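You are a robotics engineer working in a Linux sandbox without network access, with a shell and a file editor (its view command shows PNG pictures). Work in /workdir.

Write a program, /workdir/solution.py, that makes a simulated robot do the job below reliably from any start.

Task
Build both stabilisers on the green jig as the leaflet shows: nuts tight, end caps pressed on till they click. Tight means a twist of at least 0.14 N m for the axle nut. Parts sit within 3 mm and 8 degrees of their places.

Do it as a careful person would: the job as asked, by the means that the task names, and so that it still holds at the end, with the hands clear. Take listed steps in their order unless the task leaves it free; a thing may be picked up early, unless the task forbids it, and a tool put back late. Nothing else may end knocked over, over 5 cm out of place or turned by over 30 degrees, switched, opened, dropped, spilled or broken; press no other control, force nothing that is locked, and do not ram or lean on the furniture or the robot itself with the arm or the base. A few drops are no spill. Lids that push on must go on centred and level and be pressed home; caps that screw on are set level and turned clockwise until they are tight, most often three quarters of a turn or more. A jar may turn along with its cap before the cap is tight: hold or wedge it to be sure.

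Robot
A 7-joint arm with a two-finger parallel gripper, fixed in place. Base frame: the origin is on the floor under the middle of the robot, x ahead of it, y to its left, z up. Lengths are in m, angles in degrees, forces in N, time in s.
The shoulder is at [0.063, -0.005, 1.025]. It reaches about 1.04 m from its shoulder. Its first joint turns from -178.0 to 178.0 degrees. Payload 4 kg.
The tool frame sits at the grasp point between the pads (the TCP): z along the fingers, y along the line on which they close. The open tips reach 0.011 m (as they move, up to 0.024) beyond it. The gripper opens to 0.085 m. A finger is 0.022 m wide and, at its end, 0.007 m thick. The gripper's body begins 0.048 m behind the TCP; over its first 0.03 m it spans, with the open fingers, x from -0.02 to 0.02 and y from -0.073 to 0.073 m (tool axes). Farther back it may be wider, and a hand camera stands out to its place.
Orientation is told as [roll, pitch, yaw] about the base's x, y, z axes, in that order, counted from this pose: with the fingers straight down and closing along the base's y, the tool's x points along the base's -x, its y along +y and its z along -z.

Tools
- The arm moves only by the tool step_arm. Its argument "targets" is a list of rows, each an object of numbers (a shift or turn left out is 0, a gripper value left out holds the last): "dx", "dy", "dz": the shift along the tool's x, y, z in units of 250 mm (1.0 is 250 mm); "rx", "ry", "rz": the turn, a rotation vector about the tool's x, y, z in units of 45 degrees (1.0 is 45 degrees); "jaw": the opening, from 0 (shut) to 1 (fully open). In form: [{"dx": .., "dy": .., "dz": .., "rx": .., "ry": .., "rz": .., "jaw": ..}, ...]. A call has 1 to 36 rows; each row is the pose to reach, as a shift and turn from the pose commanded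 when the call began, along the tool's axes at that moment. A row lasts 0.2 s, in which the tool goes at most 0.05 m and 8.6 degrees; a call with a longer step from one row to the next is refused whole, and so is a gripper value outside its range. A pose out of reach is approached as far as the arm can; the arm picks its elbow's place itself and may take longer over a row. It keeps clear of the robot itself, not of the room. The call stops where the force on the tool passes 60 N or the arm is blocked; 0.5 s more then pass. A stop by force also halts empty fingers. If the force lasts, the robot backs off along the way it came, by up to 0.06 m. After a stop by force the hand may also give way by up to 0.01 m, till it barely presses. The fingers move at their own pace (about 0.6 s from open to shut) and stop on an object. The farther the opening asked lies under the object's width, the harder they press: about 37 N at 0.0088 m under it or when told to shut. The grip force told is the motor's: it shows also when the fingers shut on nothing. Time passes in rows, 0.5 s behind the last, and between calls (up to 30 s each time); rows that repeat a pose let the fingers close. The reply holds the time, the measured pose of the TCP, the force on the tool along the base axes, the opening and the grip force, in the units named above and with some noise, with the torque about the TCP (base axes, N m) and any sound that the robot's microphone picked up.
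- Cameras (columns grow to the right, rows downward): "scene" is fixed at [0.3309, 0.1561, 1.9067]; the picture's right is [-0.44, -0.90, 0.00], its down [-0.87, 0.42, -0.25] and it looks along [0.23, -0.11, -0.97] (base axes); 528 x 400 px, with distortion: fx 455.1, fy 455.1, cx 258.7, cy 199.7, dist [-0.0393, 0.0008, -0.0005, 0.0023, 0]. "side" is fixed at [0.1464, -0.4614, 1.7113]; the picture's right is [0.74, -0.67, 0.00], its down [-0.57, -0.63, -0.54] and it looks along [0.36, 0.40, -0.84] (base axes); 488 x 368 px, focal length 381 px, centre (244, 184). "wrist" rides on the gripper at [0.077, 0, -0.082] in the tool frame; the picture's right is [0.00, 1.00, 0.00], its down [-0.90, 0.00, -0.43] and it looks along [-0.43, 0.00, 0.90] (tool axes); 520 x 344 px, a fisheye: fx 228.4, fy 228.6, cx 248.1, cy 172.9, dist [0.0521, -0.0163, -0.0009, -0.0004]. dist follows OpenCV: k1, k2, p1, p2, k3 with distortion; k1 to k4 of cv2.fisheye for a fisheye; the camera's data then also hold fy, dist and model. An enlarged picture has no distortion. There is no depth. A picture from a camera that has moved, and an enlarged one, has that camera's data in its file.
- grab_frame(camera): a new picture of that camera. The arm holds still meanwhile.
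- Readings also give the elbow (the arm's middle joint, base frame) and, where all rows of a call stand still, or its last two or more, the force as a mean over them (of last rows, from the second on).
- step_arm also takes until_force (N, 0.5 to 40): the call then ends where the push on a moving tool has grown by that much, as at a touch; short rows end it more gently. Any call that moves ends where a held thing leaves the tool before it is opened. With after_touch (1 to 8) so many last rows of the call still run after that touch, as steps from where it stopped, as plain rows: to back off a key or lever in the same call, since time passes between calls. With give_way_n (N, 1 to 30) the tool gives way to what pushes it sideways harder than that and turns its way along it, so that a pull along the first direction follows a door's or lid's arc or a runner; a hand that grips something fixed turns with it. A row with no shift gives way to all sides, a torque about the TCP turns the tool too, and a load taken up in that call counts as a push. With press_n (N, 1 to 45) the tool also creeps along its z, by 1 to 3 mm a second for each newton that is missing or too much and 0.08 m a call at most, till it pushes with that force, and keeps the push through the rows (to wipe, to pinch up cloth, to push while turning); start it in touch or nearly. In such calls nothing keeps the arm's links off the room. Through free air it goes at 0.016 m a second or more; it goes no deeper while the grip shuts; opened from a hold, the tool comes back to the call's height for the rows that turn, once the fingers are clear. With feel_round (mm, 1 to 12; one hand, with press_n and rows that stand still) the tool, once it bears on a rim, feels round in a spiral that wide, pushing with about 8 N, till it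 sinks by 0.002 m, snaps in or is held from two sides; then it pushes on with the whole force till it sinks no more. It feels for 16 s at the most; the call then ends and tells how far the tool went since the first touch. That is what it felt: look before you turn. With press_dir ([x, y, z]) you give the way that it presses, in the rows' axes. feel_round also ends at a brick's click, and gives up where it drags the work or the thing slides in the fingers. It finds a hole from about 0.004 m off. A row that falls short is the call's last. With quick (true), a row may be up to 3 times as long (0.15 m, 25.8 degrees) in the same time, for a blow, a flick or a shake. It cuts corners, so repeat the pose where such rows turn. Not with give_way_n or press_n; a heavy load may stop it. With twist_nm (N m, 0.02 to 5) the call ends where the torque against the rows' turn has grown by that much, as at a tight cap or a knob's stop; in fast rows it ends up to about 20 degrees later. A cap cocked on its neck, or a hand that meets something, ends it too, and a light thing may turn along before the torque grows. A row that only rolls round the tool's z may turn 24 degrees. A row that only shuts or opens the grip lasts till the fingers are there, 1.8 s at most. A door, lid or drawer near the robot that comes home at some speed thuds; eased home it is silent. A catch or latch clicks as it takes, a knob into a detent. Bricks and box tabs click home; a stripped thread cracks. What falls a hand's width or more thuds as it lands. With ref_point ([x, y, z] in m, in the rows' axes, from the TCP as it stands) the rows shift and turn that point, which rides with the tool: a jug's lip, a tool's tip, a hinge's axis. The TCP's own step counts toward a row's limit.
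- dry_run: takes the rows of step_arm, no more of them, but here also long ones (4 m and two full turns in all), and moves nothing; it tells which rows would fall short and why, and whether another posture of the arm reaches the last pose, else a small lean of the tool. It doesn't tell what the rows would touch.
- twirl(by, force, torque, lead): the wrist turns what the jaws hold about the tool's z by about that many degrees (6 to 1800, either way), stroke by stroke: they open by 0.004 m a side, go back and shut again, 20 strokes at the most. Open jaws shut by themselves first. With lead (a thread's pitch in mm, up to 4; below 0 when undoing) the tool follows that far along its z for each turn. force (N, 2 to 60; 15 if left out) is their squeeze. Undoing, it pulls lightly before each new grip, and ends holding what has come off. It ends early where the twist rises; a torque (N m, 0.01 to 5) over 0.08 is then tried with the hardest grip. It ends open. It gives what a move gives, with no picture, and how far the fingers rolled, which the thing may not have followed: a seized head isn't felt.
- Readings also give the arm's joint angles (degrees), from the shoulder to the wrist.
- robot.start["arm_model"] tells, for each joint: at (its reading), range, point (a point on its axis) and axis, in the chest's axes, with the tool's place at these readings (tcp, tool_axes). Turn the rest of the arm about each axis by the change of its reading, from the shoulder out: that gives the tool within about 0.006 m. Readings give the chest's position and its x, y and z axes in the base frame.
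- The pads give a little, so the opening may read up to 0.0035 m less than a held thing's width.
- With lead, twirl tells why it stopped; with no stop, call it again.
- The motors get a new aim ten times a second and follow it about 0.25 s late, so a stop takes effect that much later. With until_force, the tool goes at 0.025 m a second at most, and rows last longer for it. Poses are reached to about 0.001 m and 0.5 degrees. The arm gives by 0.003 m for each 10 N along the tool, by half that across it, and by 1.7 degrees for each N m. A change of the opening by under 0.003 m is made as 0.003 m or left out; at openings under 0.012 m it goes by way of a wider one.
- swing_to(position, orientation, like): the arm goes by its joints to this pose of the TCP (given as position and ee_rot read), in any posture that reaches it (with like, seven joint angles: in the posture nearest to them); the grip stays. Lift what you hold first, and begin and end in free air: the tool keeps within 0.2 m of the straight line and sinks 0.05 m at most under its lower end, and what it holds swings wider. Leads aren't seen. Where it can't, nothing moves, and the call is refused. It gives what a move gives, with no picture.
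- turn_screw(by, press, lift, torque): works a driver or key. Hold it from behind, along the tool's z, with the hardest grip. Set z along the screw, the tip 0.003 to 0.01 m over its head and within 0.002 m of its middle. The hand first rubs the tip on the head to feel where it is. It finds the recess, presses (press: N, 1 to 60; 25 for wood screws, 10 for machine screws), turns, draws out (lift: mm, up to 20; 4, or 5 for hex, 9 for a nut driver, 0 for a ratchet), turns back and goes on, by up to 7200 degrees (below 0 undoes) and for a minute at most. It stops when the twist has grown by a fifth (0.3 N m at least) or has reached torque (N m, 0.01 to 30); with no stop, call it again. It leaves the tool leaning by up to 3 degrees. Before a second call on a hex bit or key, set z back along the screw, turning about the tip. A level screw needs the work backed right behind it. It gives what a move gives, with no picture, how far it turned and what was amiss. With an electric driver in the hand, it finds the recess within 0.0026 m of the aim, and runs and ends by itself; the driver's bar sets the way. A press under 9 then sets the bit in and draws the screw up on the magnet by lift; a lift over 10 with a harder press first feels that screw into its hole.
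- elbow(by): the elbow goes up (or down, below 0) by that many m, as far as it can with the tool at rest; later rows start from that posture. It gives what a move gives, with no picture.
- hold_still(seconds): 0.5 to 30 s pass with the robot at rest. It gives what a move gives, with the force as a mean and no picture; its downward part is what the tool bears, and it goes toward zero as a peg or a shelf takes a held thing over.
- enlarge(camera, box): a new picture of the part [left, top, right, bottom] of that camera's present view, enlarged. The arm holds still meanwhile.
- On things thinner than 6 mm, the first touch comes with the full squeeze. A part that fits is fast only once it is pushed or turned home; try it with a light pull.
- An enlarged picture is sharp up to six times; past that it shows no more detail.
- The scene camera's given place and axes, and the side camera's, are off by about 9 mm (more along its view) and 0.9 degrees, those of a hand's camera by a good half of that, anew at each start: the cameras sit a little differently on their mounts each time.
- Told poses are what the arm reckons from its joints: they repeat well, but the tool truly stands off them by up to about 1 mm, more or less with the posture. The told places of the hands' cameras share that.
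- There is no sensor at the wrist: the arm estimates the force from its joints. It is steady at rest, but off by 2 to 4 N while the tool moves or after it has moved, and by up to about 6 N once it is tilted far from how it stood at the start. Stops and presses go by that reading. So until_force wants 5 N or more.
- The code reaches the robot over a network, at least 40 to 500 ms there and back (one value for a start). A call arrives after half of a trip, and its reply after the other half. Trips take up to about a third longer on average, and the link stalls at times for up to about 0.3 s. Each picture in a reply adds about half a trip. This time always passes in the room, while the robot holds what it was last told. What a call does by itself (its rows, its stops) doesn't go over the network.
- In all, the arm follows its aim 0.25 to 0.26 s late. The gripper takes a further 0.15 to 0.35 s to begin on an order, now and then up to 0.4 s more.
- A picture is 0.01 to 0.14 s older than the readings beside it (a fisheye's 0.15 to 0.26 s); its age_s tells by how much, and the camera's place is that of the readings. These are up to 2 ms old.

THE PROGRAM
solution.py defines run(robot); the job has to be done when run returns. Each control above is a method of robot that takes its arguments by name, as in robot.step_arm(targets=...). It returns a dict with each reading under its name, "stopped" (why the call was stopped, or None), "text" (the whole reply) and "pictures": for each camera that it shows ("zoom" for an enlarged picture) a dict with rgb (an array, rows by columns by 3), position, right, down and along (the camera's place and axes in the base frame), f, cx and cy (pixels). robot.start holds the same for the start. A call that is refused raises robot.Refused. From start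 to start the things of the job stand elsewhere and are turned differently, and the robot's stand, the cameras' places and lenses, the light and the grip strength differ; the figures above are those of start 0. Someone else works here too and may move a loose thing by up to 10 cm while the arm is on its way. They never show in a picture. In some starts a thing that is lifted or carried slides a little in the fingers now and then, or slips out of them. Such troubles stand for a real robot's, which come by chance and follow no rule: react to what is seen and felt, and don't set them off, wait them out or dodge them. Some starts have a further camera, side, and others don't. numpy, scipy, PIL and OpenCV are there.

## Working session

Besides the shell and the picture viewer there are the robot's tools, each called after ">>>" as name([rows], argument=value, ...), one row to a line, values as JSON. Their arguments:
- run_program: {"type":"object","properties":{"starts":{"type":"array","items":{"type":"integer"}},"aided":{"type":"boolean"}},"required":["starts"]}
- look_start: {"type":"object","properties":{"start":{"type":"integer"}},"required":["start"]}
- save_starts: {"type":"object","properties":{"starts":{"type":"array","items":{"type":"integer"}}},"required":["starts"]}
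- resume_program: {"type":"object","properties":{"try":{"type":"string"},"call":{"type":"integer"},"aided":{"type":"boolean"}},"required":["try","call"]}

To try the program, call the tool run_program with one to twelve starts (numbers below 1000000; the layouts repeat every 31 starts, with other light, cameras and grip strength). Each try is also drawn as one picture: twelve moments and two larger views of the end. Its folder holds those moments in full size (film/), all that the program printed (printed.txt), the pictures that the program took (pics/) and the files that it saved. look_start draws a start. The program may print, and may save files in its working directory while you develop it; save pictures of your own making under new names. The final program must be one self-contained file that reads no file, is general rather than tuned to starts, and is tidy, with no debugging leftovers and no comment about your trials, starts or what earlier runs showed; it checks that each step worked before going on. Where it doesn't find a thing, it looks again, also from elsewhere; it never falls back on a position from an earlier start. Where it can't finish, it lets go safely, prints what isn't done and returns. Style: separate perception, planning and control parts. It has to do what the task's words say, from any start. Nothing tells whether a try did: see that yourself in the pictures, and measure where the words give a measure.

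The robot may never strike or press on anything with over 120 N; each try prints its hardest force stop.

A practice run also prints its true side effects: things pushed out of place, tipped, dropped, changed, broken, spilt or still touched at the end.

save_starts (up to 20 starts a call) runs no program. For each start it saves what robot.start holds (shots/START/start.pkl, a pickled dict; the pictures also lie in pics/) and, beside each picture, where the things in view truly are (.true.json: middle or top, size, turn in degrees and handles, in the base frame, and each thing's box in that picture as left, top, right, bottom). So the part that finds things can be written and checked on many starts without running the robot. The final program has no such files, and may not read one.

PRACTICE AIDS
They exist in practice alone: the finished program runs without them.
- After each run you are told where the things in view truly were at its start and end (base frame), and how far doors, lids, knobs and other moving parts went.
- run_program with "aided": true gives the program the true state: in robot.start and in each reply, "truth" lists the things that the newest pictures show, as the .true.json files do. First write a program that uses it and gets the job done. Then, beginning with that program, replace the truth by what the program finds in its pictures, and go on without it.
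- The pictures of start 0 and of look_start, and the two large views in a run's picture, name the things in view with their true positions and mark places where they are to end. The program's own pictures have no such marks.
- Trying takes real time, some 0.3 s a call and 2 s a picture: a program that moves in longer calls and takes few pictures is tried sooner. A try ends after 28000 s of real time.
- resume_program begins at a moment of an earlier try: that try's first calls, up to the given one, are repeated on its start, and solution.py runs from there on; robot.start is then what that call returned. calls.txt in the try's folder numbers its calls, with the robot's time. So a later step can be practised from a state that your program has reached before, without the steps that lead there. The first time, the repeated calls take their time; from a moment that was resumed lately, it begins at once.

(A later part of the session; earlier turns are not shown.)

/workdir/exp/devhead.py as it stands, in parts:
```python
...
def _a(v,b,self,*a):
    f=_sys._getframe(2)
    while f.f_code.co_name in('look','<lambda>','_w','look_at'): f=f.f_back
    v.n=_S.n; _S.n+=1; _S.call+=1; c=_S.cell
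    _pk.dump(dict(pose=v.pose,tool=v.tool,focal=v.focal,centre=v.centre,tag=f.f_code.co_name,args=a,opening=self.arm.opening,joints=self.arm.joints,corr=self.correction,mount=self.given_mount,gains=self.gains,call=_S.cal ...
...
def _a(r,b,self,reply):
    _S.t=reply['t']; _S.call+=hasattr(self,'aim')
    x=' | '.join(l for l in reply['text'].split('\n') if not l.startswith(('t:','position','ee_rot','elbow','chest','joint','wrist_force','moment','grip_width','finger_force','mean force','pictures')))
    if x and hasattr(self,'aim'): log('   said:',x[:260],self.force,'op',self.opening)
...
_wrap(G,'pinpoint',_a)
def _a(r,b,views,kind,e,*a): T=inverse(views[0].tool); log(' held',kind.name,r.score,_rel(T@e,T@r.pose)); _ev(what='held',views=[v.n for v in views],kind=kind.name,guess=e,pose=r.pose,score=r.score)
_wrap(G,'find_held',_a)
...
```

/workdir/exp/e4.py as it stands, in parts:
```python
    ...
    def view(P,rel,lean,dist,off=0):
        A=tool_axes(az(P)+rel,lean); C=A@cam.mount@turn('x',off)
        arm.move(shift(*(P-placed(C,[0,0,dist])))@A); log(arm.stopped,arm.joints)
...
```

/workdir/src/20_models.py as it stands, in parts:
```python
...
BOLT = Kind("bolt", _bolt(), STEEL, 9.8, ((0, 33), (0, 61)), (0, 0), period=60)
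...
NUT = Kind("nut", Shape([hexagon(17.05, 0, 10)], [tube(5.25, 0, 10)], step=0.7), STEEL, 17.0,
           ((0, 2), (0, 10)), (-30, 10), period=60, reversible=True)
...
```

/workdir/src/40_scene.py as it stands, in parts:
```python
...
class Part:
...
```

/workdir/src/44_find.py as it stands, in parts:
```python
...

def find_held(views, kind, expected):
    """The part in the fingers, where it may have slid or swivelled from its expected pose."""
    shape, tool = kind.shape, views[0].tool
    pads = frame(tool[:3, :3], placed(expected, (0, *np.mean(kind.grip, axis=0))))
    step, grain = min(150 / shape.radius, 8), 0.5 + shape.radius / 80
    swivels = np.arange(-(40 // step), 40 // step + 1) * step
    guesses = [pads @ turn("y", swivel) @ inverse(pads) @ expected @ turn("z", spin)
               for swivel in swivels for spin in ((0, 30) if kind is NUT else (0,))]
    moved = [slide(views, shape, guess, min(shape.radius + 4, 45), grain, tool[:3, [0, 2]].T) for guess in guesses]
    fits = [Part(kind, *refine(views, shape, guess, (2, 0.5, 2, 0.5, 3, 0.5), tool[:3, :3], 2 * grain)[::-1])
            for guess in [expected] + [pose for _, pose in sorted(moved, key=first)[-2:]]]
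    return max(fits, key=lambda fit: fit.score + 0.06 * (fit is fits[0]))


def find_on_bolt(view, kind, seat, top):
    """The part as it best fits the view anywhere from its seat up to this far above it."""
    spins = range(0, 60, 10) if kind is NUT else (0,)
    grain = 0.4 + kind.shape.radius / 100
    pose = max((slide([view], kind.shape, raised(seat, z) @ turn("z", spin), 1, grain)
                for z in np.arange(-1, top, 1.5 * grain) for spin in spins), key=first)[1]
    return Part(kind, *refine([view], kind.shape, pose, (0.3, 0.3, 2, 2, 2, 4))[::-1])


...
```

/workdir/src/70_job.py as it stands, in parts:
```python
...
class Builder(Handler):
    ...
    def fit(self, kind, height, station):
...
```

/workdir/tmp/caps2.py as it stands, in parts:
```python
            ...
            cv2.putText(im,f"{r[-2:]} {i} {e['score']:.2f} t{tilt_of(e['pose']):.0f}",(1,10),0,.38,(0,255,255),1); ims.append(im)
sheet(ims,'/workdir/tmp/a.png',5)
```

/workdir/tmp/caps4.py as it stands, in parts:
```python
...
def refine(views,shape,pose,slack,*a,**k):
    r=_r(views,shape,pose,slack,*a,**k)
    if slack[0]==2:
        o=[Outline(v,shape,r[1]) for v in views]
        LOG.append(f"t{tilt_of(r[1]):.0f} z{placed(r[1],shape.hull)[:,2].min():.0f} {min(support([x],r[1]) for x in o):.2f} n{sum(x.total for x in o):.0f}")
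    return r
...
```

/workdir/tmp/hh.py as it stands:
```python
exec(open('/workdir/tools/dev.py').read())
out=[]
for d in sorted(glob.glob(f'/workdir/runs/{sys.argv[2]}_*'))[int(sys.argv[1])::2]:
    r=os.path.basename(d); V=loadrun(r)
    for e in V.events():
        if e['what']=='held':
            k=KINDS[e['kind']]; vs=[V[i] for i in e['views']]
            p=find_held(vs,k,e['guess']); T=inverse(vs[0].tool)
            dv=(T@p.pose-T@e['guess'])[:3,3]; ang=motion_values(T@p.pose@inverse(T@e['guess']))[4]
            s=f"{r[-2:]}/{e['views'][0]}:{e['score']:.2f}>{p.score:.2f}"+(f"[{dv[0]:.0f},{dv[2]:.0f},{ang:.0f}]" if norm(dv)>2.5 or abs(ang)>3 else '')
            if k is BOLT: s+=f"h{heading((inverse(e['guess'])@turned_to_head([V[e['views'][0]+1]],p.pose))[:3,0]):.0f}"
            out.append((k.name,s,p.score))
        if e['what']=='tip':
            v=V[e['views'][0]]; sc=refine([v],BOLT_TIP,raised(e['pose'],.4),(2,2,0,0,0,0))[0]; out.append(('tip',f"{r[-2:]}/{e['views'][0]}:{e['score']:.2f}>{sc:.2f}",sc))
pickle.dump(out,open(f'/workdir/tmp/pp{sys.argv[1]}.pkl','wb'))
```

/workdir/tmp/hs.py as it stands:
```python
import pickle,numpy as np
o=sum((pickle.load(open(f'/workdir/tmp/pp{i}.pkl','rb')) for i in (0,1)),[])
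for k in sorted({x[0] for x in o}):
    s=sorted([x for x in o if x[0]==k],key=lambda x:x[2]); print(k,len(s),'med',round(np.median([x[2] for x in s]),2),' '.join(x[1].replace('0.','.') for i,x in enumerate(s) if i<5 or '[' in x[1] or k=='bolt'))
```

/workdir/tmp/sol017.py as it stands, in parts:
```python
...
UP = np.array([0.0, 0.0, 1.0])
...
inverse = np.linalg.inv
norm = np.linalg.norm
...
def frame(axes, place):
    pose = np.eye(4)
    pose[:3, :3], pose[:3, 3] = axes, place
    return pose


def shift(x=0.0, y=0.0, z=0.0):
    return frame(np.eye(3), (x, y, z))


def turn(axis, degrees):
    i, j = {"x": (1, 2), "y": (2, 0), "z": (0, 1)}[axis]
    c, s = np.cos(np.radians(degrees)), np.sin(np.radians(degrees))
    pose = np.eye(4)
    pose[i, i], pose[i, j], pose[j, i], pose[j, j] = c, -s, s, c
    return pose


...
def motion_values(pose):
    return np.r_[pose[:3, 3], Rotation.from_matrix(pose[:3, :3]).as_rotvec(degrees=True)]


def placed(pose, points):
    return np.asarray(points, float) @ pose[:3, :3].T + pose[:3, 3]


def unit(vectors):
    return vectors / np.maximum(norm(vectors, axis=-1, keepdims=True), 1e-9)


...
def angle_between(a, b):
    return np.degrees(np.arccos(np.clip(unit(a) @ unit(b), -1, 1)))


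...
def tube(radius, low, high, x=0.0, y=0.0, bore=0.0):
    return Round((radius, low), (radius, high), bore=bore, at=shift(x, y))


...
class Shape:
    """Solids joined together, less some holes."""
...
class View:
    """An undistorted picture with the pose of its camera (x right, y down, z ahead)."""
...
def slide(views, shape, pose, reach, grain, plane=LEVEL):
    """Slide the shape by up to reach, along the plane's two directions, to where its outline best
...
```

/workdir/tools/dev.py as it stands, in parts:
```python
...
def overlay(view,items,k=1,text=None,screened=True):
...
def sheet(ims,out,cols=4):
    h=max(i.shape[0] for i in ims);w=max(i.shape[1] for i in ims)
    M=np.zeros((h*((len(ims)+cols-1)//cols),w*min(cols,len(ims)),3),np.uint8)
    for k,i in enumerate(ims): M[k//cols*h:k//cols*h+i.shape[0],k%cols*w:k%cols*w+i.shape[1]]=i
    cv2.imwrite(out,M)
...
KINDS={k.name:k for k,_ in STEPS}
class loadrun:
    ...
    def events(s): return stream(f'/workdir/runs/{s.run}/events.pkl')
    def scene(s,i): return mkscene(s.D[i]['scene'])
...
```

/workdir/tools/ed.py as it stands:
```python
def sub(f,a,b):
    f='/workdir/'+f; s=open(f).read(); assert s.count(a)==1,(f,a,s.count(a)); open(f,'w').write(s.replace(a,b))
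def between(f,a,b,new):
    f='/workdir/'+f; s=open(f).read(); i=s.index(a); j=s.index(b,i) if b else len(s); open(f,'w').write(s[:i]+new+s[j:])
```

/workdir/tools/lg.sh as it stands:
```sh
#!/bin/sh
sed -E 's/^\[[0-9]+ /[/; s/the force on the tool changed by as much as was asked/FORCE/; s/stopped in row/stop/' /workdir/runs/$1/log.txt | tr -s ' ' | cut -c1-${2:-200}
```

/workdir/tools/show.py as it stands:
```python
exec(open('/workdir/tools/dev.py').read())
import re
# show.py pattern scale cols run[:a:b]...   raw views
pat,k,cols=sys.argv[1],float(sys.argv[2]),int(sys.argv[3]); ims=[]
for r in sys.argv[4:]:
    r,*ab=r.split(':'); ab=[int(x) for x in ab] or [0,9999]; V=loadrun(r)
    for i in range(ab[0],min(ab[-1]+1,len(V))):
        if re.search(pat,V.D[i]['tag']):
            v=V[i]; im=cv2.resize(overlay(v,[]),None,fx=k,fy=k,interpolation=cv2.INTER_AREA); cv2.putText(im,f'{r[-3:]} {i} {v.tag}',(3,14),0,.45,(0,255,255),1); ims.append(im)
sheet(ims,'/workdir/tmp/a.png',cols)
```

```bash
cd /workdir && for s in 31 32 33 36 37 38 41 45 46 49 75; do echo -n "$s: "; grep -A1 "held bolt" runs/017_start$s/log.txt | grep head | awk '{printf "%s %s; ",$4,$6}'; done; cat > tmp/h2.py <<'E'
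exec(open('/workdir/tools/dev.py').read())
ims=[]
for x in sys.argv[1:]:
    s,n=x.split('/'); V=loadrun(f'017_start{s}'); e=[e for e in V.events() if e['what']=='held' and e['views'][0]==int(n)][0]
    k=KINDS[e['kind']]; v=V[int(n)]; p=find_held([v],k,e['guess']); im=overlay(v,[(k.shape,p.pose)],1.5); im=im[120:660,200:580].copy(); cv2.putText(im,f'{x} {p.score:.2f}',(3,14),0,.45,(0,255,255),1); ims.append(im)
sheet(ims,'/workdir/tmp/a.png',4)
E
python tmp/h2.py 36/26 41/30 38/35 31/25 41/111 41/112 46/130 38/105
```

```text
31: v26] 25.00; v31] 9.00; 32: v27] 24.00; v32] -22.00; 33: v27] 10.00; v32] -2.00; 36: v27] -25.00; v29] 25.00; v36] 24.00; v41] -30.00; v45] -26.00; 37: v26] 6.00; v31] -19.00; 38: v36] -0.00; v41] -30.00; v45] -20.00; 41: v26] 5.00; v31] -3.00; 45: v30] -1.00; 46: v39] -1.00; v43] 7.00; v47] 24.00; v52] 0.00; 49: v26] -6.00; v31] 10.00; 75: v26] 29.00; v31] 13.00; v35] 14.00; 
```

View /workdir/tmp/a.png

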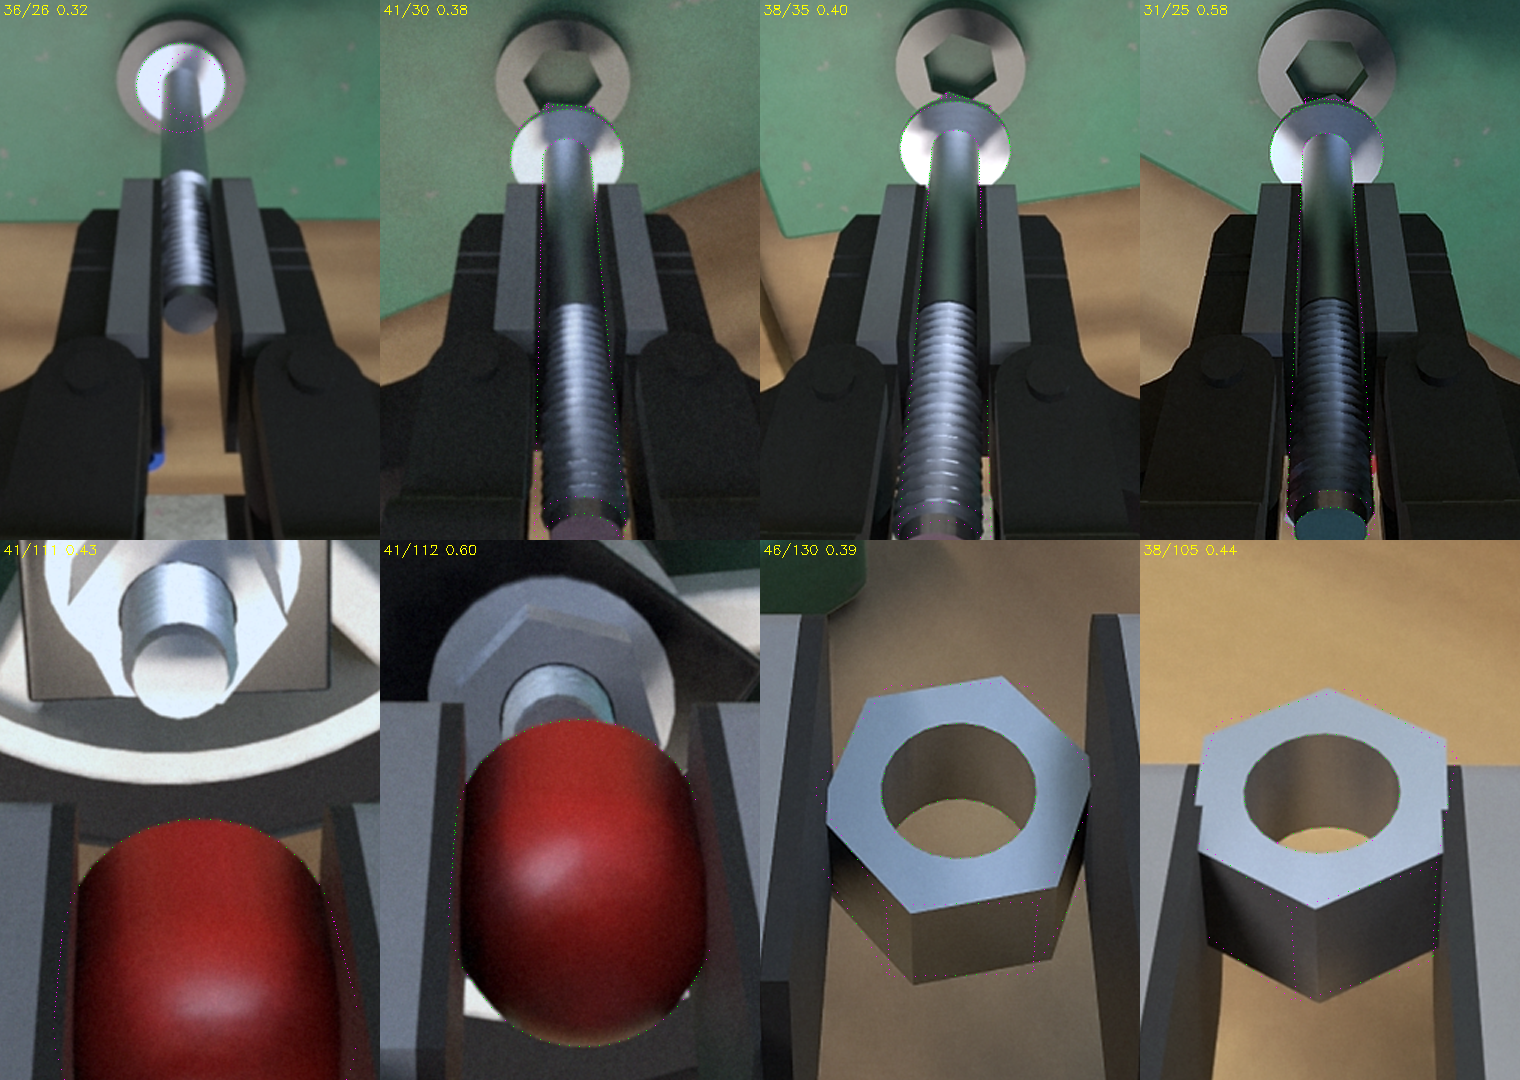

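```bash
cd /workdir && cat >> tools/dev.py <<'E'
def shrunk(v,k):
    if k>=1: return v
    w=View(cv2.resize(v.rgb.astype(np.float32),None,fx=k,fy=k,interpolation=cv2.INTER_AREA),v.pose,v.focal*k,(v.centre+.5)*k-.5,v.tool,v.screens); w.n=v.n; w.d=v.d; return w
E
cat > tmp/h3.py <<'E'
exec(open('/workdir/tools/dev.py').read())
for x in sys.argv[1:]:
    s,n=x.split('/'); V=loadrun(f'017_start{s}'); e=[e for e in V.events() if e['what']=='held' and e['views'][0]==int(n)][0]
    kind=KINDS[e['kind']]; expected=e['guess']; shape=kind.shape
    for f in (9999,800):
        v=shrunk(V[int(n)],f/V[int(n)].focal); tool=v.tool; T=inverse(tool); views=[v]
        pads = frame(tool[:3, :3], placed(expected, (0, *np.mean(kind.grip, axis=0))))
        step, grain = min(150 / shape.radius, 8), 0.5 + shape.radius / 80
        def d(p): dv=placed(T@p,shape.middle)-placed(T@expected,shape.middle); return f"[{dv[0]:.0f},{dv[1]:.1f},{dv[2]:.0f},{motion_values(T@p@inverse(T@expected))[4]:.0f}]"
        sc,p=refine(views, shape, expected, (2, 0.5, 2, 0.5, 3, 0.5), tool[:3, :3], 2 * grain); print(x,round(v.focal),'exp',round(sc,2),d(p),end=' | ')
        for sw in np.arange(-3,4)*step:
            m,g=slide(views, shape, pads @ turn("y", sw) @ inverse(pads) @ expected, min(shape.radius+4, 45), grain, tool[:3, [0, 2]].T)
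            sc,p=refine(views, shape, g, (2, 0.5, 2, 0.5, 3, 0.5), tool[:3, :3], 2 * grain); print(f"m{m:.2f} s{sc:.2f}{d(p)}".replace('0.','.'),end=' ')
        print()
        if kind is BOLT: break
E
python tmp/h3.py 36/26 41/30 38/35 41/111 31/93 31/98 45/96
```

```text
36/26 428 exp 0.18 [-3,0.3,2,1] | m.43 s.31[-26,-.0,24,-10] m.43 s.30[-28,-.0,26,-8] m.40 s.34[9,.3,18,-5] m.39 s.18[-25,-.1,44,-1] m.41 s.53[-2,-.0,29,7] m.44 s.49[-4,.1,32,8] m.47 s.49[-5,.1,33,9] 
41/30 495 exp 0.38 [0,0.0,-2,-1] | m.29 s.21[-15,.0,3,-9] m.31 s.22[-21,.0,9,-7] m.32 s.11[-24,-.2,12,-4] m.32 s.13[-30,.0,18,1] m.32 s.47[-2,.4,0,1] m.34 s.36[-7,.5,5,6] m.35 s.21[-11,-.3,10,8] 
38/35 460 exp 0.4 [1,0.2,-2,-1] | m.34 s.26[-18,-.4,4,-9] m.35 s.24[-25,-.3,10,-6] m.37 s.19[-29,-.2,13,-4] m.38 s.17[-33,-.1,17,-0] m.38 s.37[4,.5,-10,1] m.38 s.17[-38,-.2,21,5] m.37 s.14[-42,-.3,24,9] 
41/111 1264 exp 0.15 [0,-0.0,0,-0] | m.59 s.40[7,.0,-12,-20] m.60 s.43[4,.2,-8,-14] m.58 s.68[0,.4,-4,-5] m.56 s.69[-1,.5,-3,-1] m.54 s.47[-2,.7,-1,8] m.52 s.48[-3,.8,-0,15] m.50 s.30[13,-.1,-18,22] 
41/111 800 exp 0.16 [0,0.0,0,-0] | m.57 s.45[7,.0,-12,-21] m.58 s.54[3,.2,-7,-12] m.58 s.78[0,.4,-4,-5] m.55 s.76[-1,.5,-3,-1] m.53 s.69[-3,.7,-1,9] m.51 s.69[-3,.8,-1,13] m.48 s.38[13,-.1,-18,22] 
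31/93 1297 exp 0.52 [0,-0.1,-2,-1] | m.50 s.46[7,-.1,-10,-18] m.56 s.52[5,-.1,-7,-14] m.59 s.55[2,-.1,-3,-5] m.59 s.50[0,-.1,-2,0] m.57 s.52[-2,-.1,0,7] m.55 s.53[-3,-.1,2,12] m.53 s.29[-3,.0,1,21] 
31/93 800 exp 0.65 [-1,-0.1,-1,3] | m.49 s.54[7,-.1,-10,-18] m.57 s.59[5,-.1,-7,-14] m.61 s.53[1,-.1,-3,-5] m.60 s.64[-1,-.1,-1,2] m.58 s.68[-2,-.1,1,8] m.56 s.65[-3,-.1,2,12] m.54 s.49[-3,-.0,2,19] 
31/98 1304 exp 0.54 [0,-0.1,-1,-1] | m.49 s.49[7,-.1,-9,-17] m.56 s.56[5,-.1,-7,-14] m.59 s.54[1,-.1,-3,-5] m.60 s.54[0,-.1,-1,-0] m.59 s.52[-3,-.0,2,9] m.57 s.46[-4,-.0,3,14] m.55 s.33[-4,.0,3,22] 
31/98 800 exp 0.59 [-1,-0.0,-0,1] | m.48 s.47[8,-.1,-10,-19] m.54 s.60[4,-.1,-6,-13] m.59 s.48[2,-.1,-3,-6] m.60 s.62[-1,-.0,-0,2] m.59 s.69[-2,-.0,1,8] m.57 s.62[-3,-.0,2,13] m.55 s.45[-3,.0,2,19] 
45/96 1276 exp 0.64 [1,-0.3,-1,-2] | m.50 s.44[7,-.2,-9,-18] m.55 s.73[3,-.3,-4,-9] m.56 s.74[2,-.3,-3,-7] m.55 s.62[1,-.3,-1,-1] m.53 s.56[-1,-.4,0,5] m.52 s.59[-1,-.5,1,10] m.52 s.34[0,-.3,-1,23] 
45/96 800 exp 0.67 [0,-0.3,-1,-1] | m.50 s.44[7,-.1,-9,-18] m.55 s.73[3,-.3,-4,-10] m.57 s.73[2,-.3,-3,-6] m.56 s.63[0,-.4,-1,1] m.54 s.70[-1,-.5,1,7] m.52 s.66[-1,-.5,1,11] m.50 s.45[1,-.2,-2,24] 
```

```bash
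cd /workdir && python - <<'E'
exec(open('/workdir/tools/ed.py').read())
between('src/44_find.py','def find_held','def find_on_bolt','''def find_held(view, kind, expected):
    """The part in the fingers, where it may have slid or swivelled from its expected pose.
    One view tells a swivel poorly, so a fit counts for less the more of it it needs."""
    shape, axes = kind.shape, view.tool[:3, :3]
    pads = frame(axes, placed(expected, (0, *np.mean(kind.grip, axis=0))))
    step, grain, reach = min(150 / shape.radius, 8), 0.5 + shape.radius / 80, min(shape.radius, 45)
    sideways = unit(np.cross(axes[:, 1], UP))
    plane = np.array([sideways * 7 / reach, np.cross(axes[:, 1], sideways)])

    def matched(swivel):
        pose = pads @ turn("y", swivel) @ inverse(pads) @ expected
        spins = (0, 15, 30, -15) if kind is NUT else (0,)
        return max((slide([view], shape, pose @ turn("z", spin), reach, grain, plane) for spin in spins), key=first)

    def fitted(pose):
        share, pose = refine([view], shape, pose, (2, 0.5, 2, 0.5, 2, 0.5), axes, 2 * grain)
        return Part(kind, pose, share)

    def merit(fit):
        swivel = angle_between(fit.pose[:3, 2], expected[:3, 2])
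        return fit.score - min(swivel / 70, 0.15) - min(norm(fit.pose[:3, 3] - expected[:3, 3]) / 50, 0.06)

    swivelled = sorted(map(matched, np.arange(-(40 // step), 40 // step + 1) * step), key=first)[-4:]
    return max(map(fitted, [expected, matched(0)[1]] + [pose for _, pose in swivelled]), key=merit)


''')
sub('src/60_arm.py','0.19)','0.29)')
sub('exp/devhead.py',"def _a(r,b,views,kind,e,*a): T=","def _a(r,b,view,kind,e,*a): views=[view]; T=")
sub('tmp/hh.py',"vs=[V[i] for i in e['views']]","vs=[shrunk(V[i],860/V[i].focal) for i in e['views']]")
sub('tmp/hh.py',"find_held(vs,","find_held(vs[0],")
sub('tmp/hh.py',"v=V[e['views'][0]]; sc","v=V[e['views'][0]]; v=shrunk(v,860/v.focal); sc")
E
export OMP_NUM_THREADS=1; time (python tmp/hh.py 0 017 & python tmp/hh.py 1 017; wait); python tmp/hs.py
```

```text
bolt 28 med 0.52 38/35:.50>.43[5,-12,-2]h2 41/25:.39>.45h5 41/30:.38>.45h-2 36/26:.36>.46[2,30,2]h-25 49/30:.46>.47h9 75/34:.47>.47h13 32/26:.48>.48h24 36/35:.50>.50h24 37/25:.50>.50h6 36/44:.52>.51h-26 46/46:.51>.51h22 32/31:.51>.51h-22 38/40:.52>.51h-30 33/31:.53>.52h-1 38/44:.52>.53h-20 75/25:.50>.53h-30 49/25:.52>.54h-6 46/51:.53>.54h-0 36/28:.56>.54[-10,17,-23]h24 31/30:.53>.55h8 46/38:.54>.55h-1 33/26:.55>.55h9 75/30:.60>.57h7 36/40:.56>.58h-30 31/25:.54>.58h24 45/29:.50>.58h-1 37/30:.58>.61h-20 46/42:.67>.62h-12
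bracket 22 med 0.77 36/82:.73>.73 36/86:.72>.74 38/89:.74>.74 41/78:.75>.75 32/72:.75>.75 45/74:.79>.79[-1,7,0]
bush 23 med 0.66 37/39:.56>.55 75/43:.58>.60 41/35:.61>.61 41/39:.62>.61 31/35:.63>.62
cap 37 med 0.71 33/101:.34>.29[-1,-3,-1] 41/112:.61>.37 33/110:.47>.51 33/159:.61>.52[-1,-2,0] 33/109:.64>.55 33/158:.55>.59[-1,0,-8] 33/152:.61>.63[-7,-2,-1] 41/111:.42>.77[-1,-3,-1] 33/160:.79>.80[-4,2,-7]
nut 24 med 0.7 75/96:.59>.59 75/105:.61>.60 38/105:.44>.61 46/133:.60>.64 36/102:.62>.64 46/125:.74>.74[1,-2,0]
spacer 24 med 0.7 41/66:.58>.61 41/70:.61>.61 37/59:.64>.63 32/60:.60>.64 49/68:.68>.67
tip 363 med 0.48 32/72:.00>.03 49/72:.00>.03 33/74:.00>.03 45/70:.00>.04 33/70:.00>.04
washer 44 med 0.73 37/51:.68>.67 36/70:.70>.69 37/79:.69>.69 32/52:.70>.69 75/88:.71>.70 32/76:.79>.76[-4,1,-0] 31/55:.78>.77[-0,-0,-4]
wheel 34 med 0.72 41/47:.64>.64 32/44:.65>.66 75/60:.67>.67 75/52:.67>.68 75/47:.67>.68
real	1m38.146s
user	3m1.871s
sys	0m9.099s
```

```bash
cd /workdir && python - <<'E'
exec(open('/workdir/tools/ed.py').read())
sub('src/44_find.py','''        swivel = angle_between(fit.pose[:3, 2], expected[:3, 2])
        return fit.score - min(swivel / 70, 0.15) - min(norm(fit.pose[:3, 3] - expected[:3, 3]) / 50, 0.06)
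''','''        swivel, travel = angle_between(fit.pose[:3, 2], expected[:3, 2]), fit.middle - placed(expected, shape.middle)
        return fit.score - min(swivel / 70 + norm(travel) / 90, 0.17)
''')
E
tools/lg.sh 017_start33 170 | sed -n '/v113\]/,/v141\]/p' | grep -v "FIT\| tip " | sed 's/; the commanded pose.*got//' | head -70; python tools/show.py . .5 6 017_start33:117:128
```

```text
(no output)
```

View /workdir/tmp/a.png

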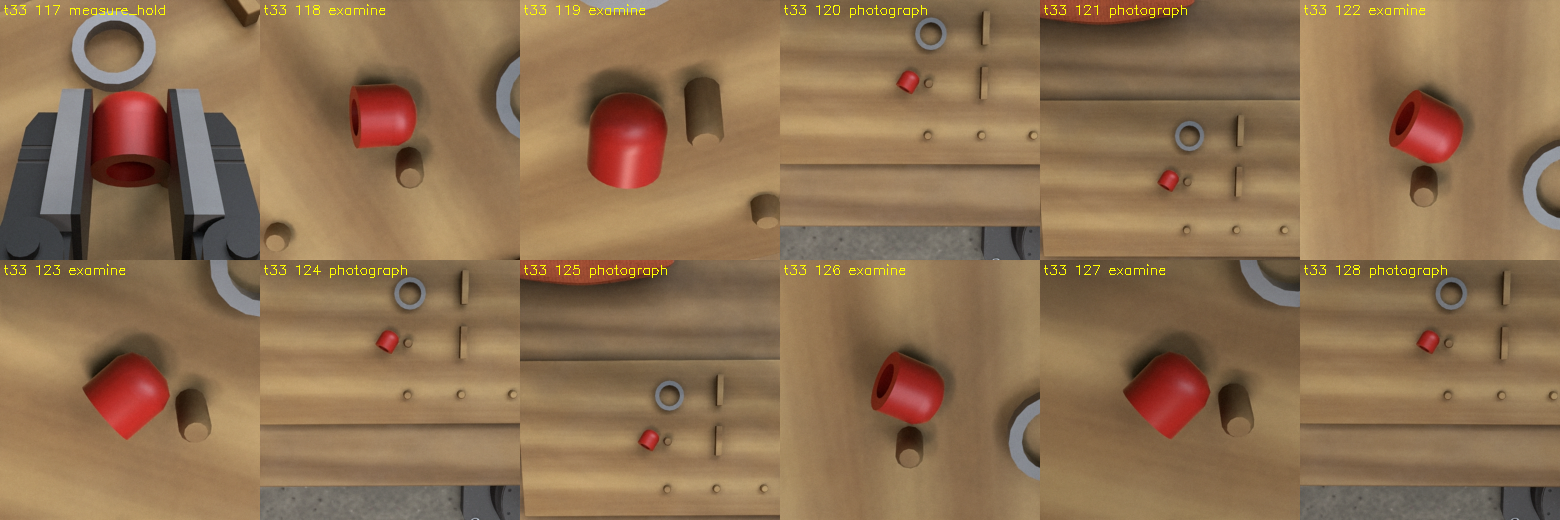

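```bash
cd /workdir && cat > tmp/peg.py <<'E'
exec(open('/workdir/tools/dev.py').read())
V=loadrun('017_start33'); sc=V.scene(118); sh,B=sc.boards[0]; vs=[V[i] for i in (118,119,122,123,126,127)]
for h in (12,14,16,18,20,22):
  for r in (3.5,4,4.4):
    S=Shape([tube(r,0,h)],step=.5); m,p=slide(vs,S,B@shift(-10,-5),6,.5); s,p=refine(vs,S,p,(2,2,0,0,0,0)); print(h,r,round(m,2),round(s,2),placed(inverse(B),p[:3,3]),end=' | ')
  print()
ims=[overlay(V[i],sc.boards,1.3) for i in (120,121,104,105)]
for r in ('017_start75','017_start46'):
    V=loadrun(r); I=[i for i in range(len(V)) if V.D[i]['tag']=='photograph'][-2:]; ims+=[overlay(V[i],V.scene(i).boards,1.3) for i in I[:1]]
sheet(ims,'/workdir/tmp/a.png',3)
E
python tmp/peg.py
```

```text
12 3.5 0.3 0.17 [-10.48   1.     0.  ] | 12 4 0.43 0.34 [-11.42   0.39  -0.  ] | 12 4.4 0.48 0.36 [-11.13   0.27   0.  ] | 
14 3.5 0.36 0.22 [-10.69   0.45  -0.  ] | 14 4 0.52 0.45 [-11.42   0.4    0.  ] | 14 4.4 0.53 0.32 [-11.44   0.37  -0.  ] | 
16 3.5 0.43 0.34 [-12.09   0.07  -0.  ] | 16 4 0.53 0.33 [-11.45   0.42  -0.  ] | 16 4.4 0.45 0.27 [-11.19   0.25  -0.  ] | 
18 3.5 0.45 0.26 [-12.09   0.48  -0.  ] | 18 4 0.51 0.36 [-11.42   0.39  -0.  ] | 18 4.4 0.45 0.3 [-11.12   0.21   0.  ] | 
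20 3.5 0.39 0.2 [-12.32   0.64  -0.  ] | 20 4 0.44 0.3 [-11.47   0.39  -0.  ] | 20 4.4 0.44 0.25 [-11.22   0.27  -0.  ] | 
22 3.5 0.3 0.17 [-12.25   0.5   -0.  ] | 22 4 0.38 0.28 [-11.45   0.39  -0.  ] | 22 4.4 0.37 0.23 [-11.18   0.25  -0.  ] | 
```

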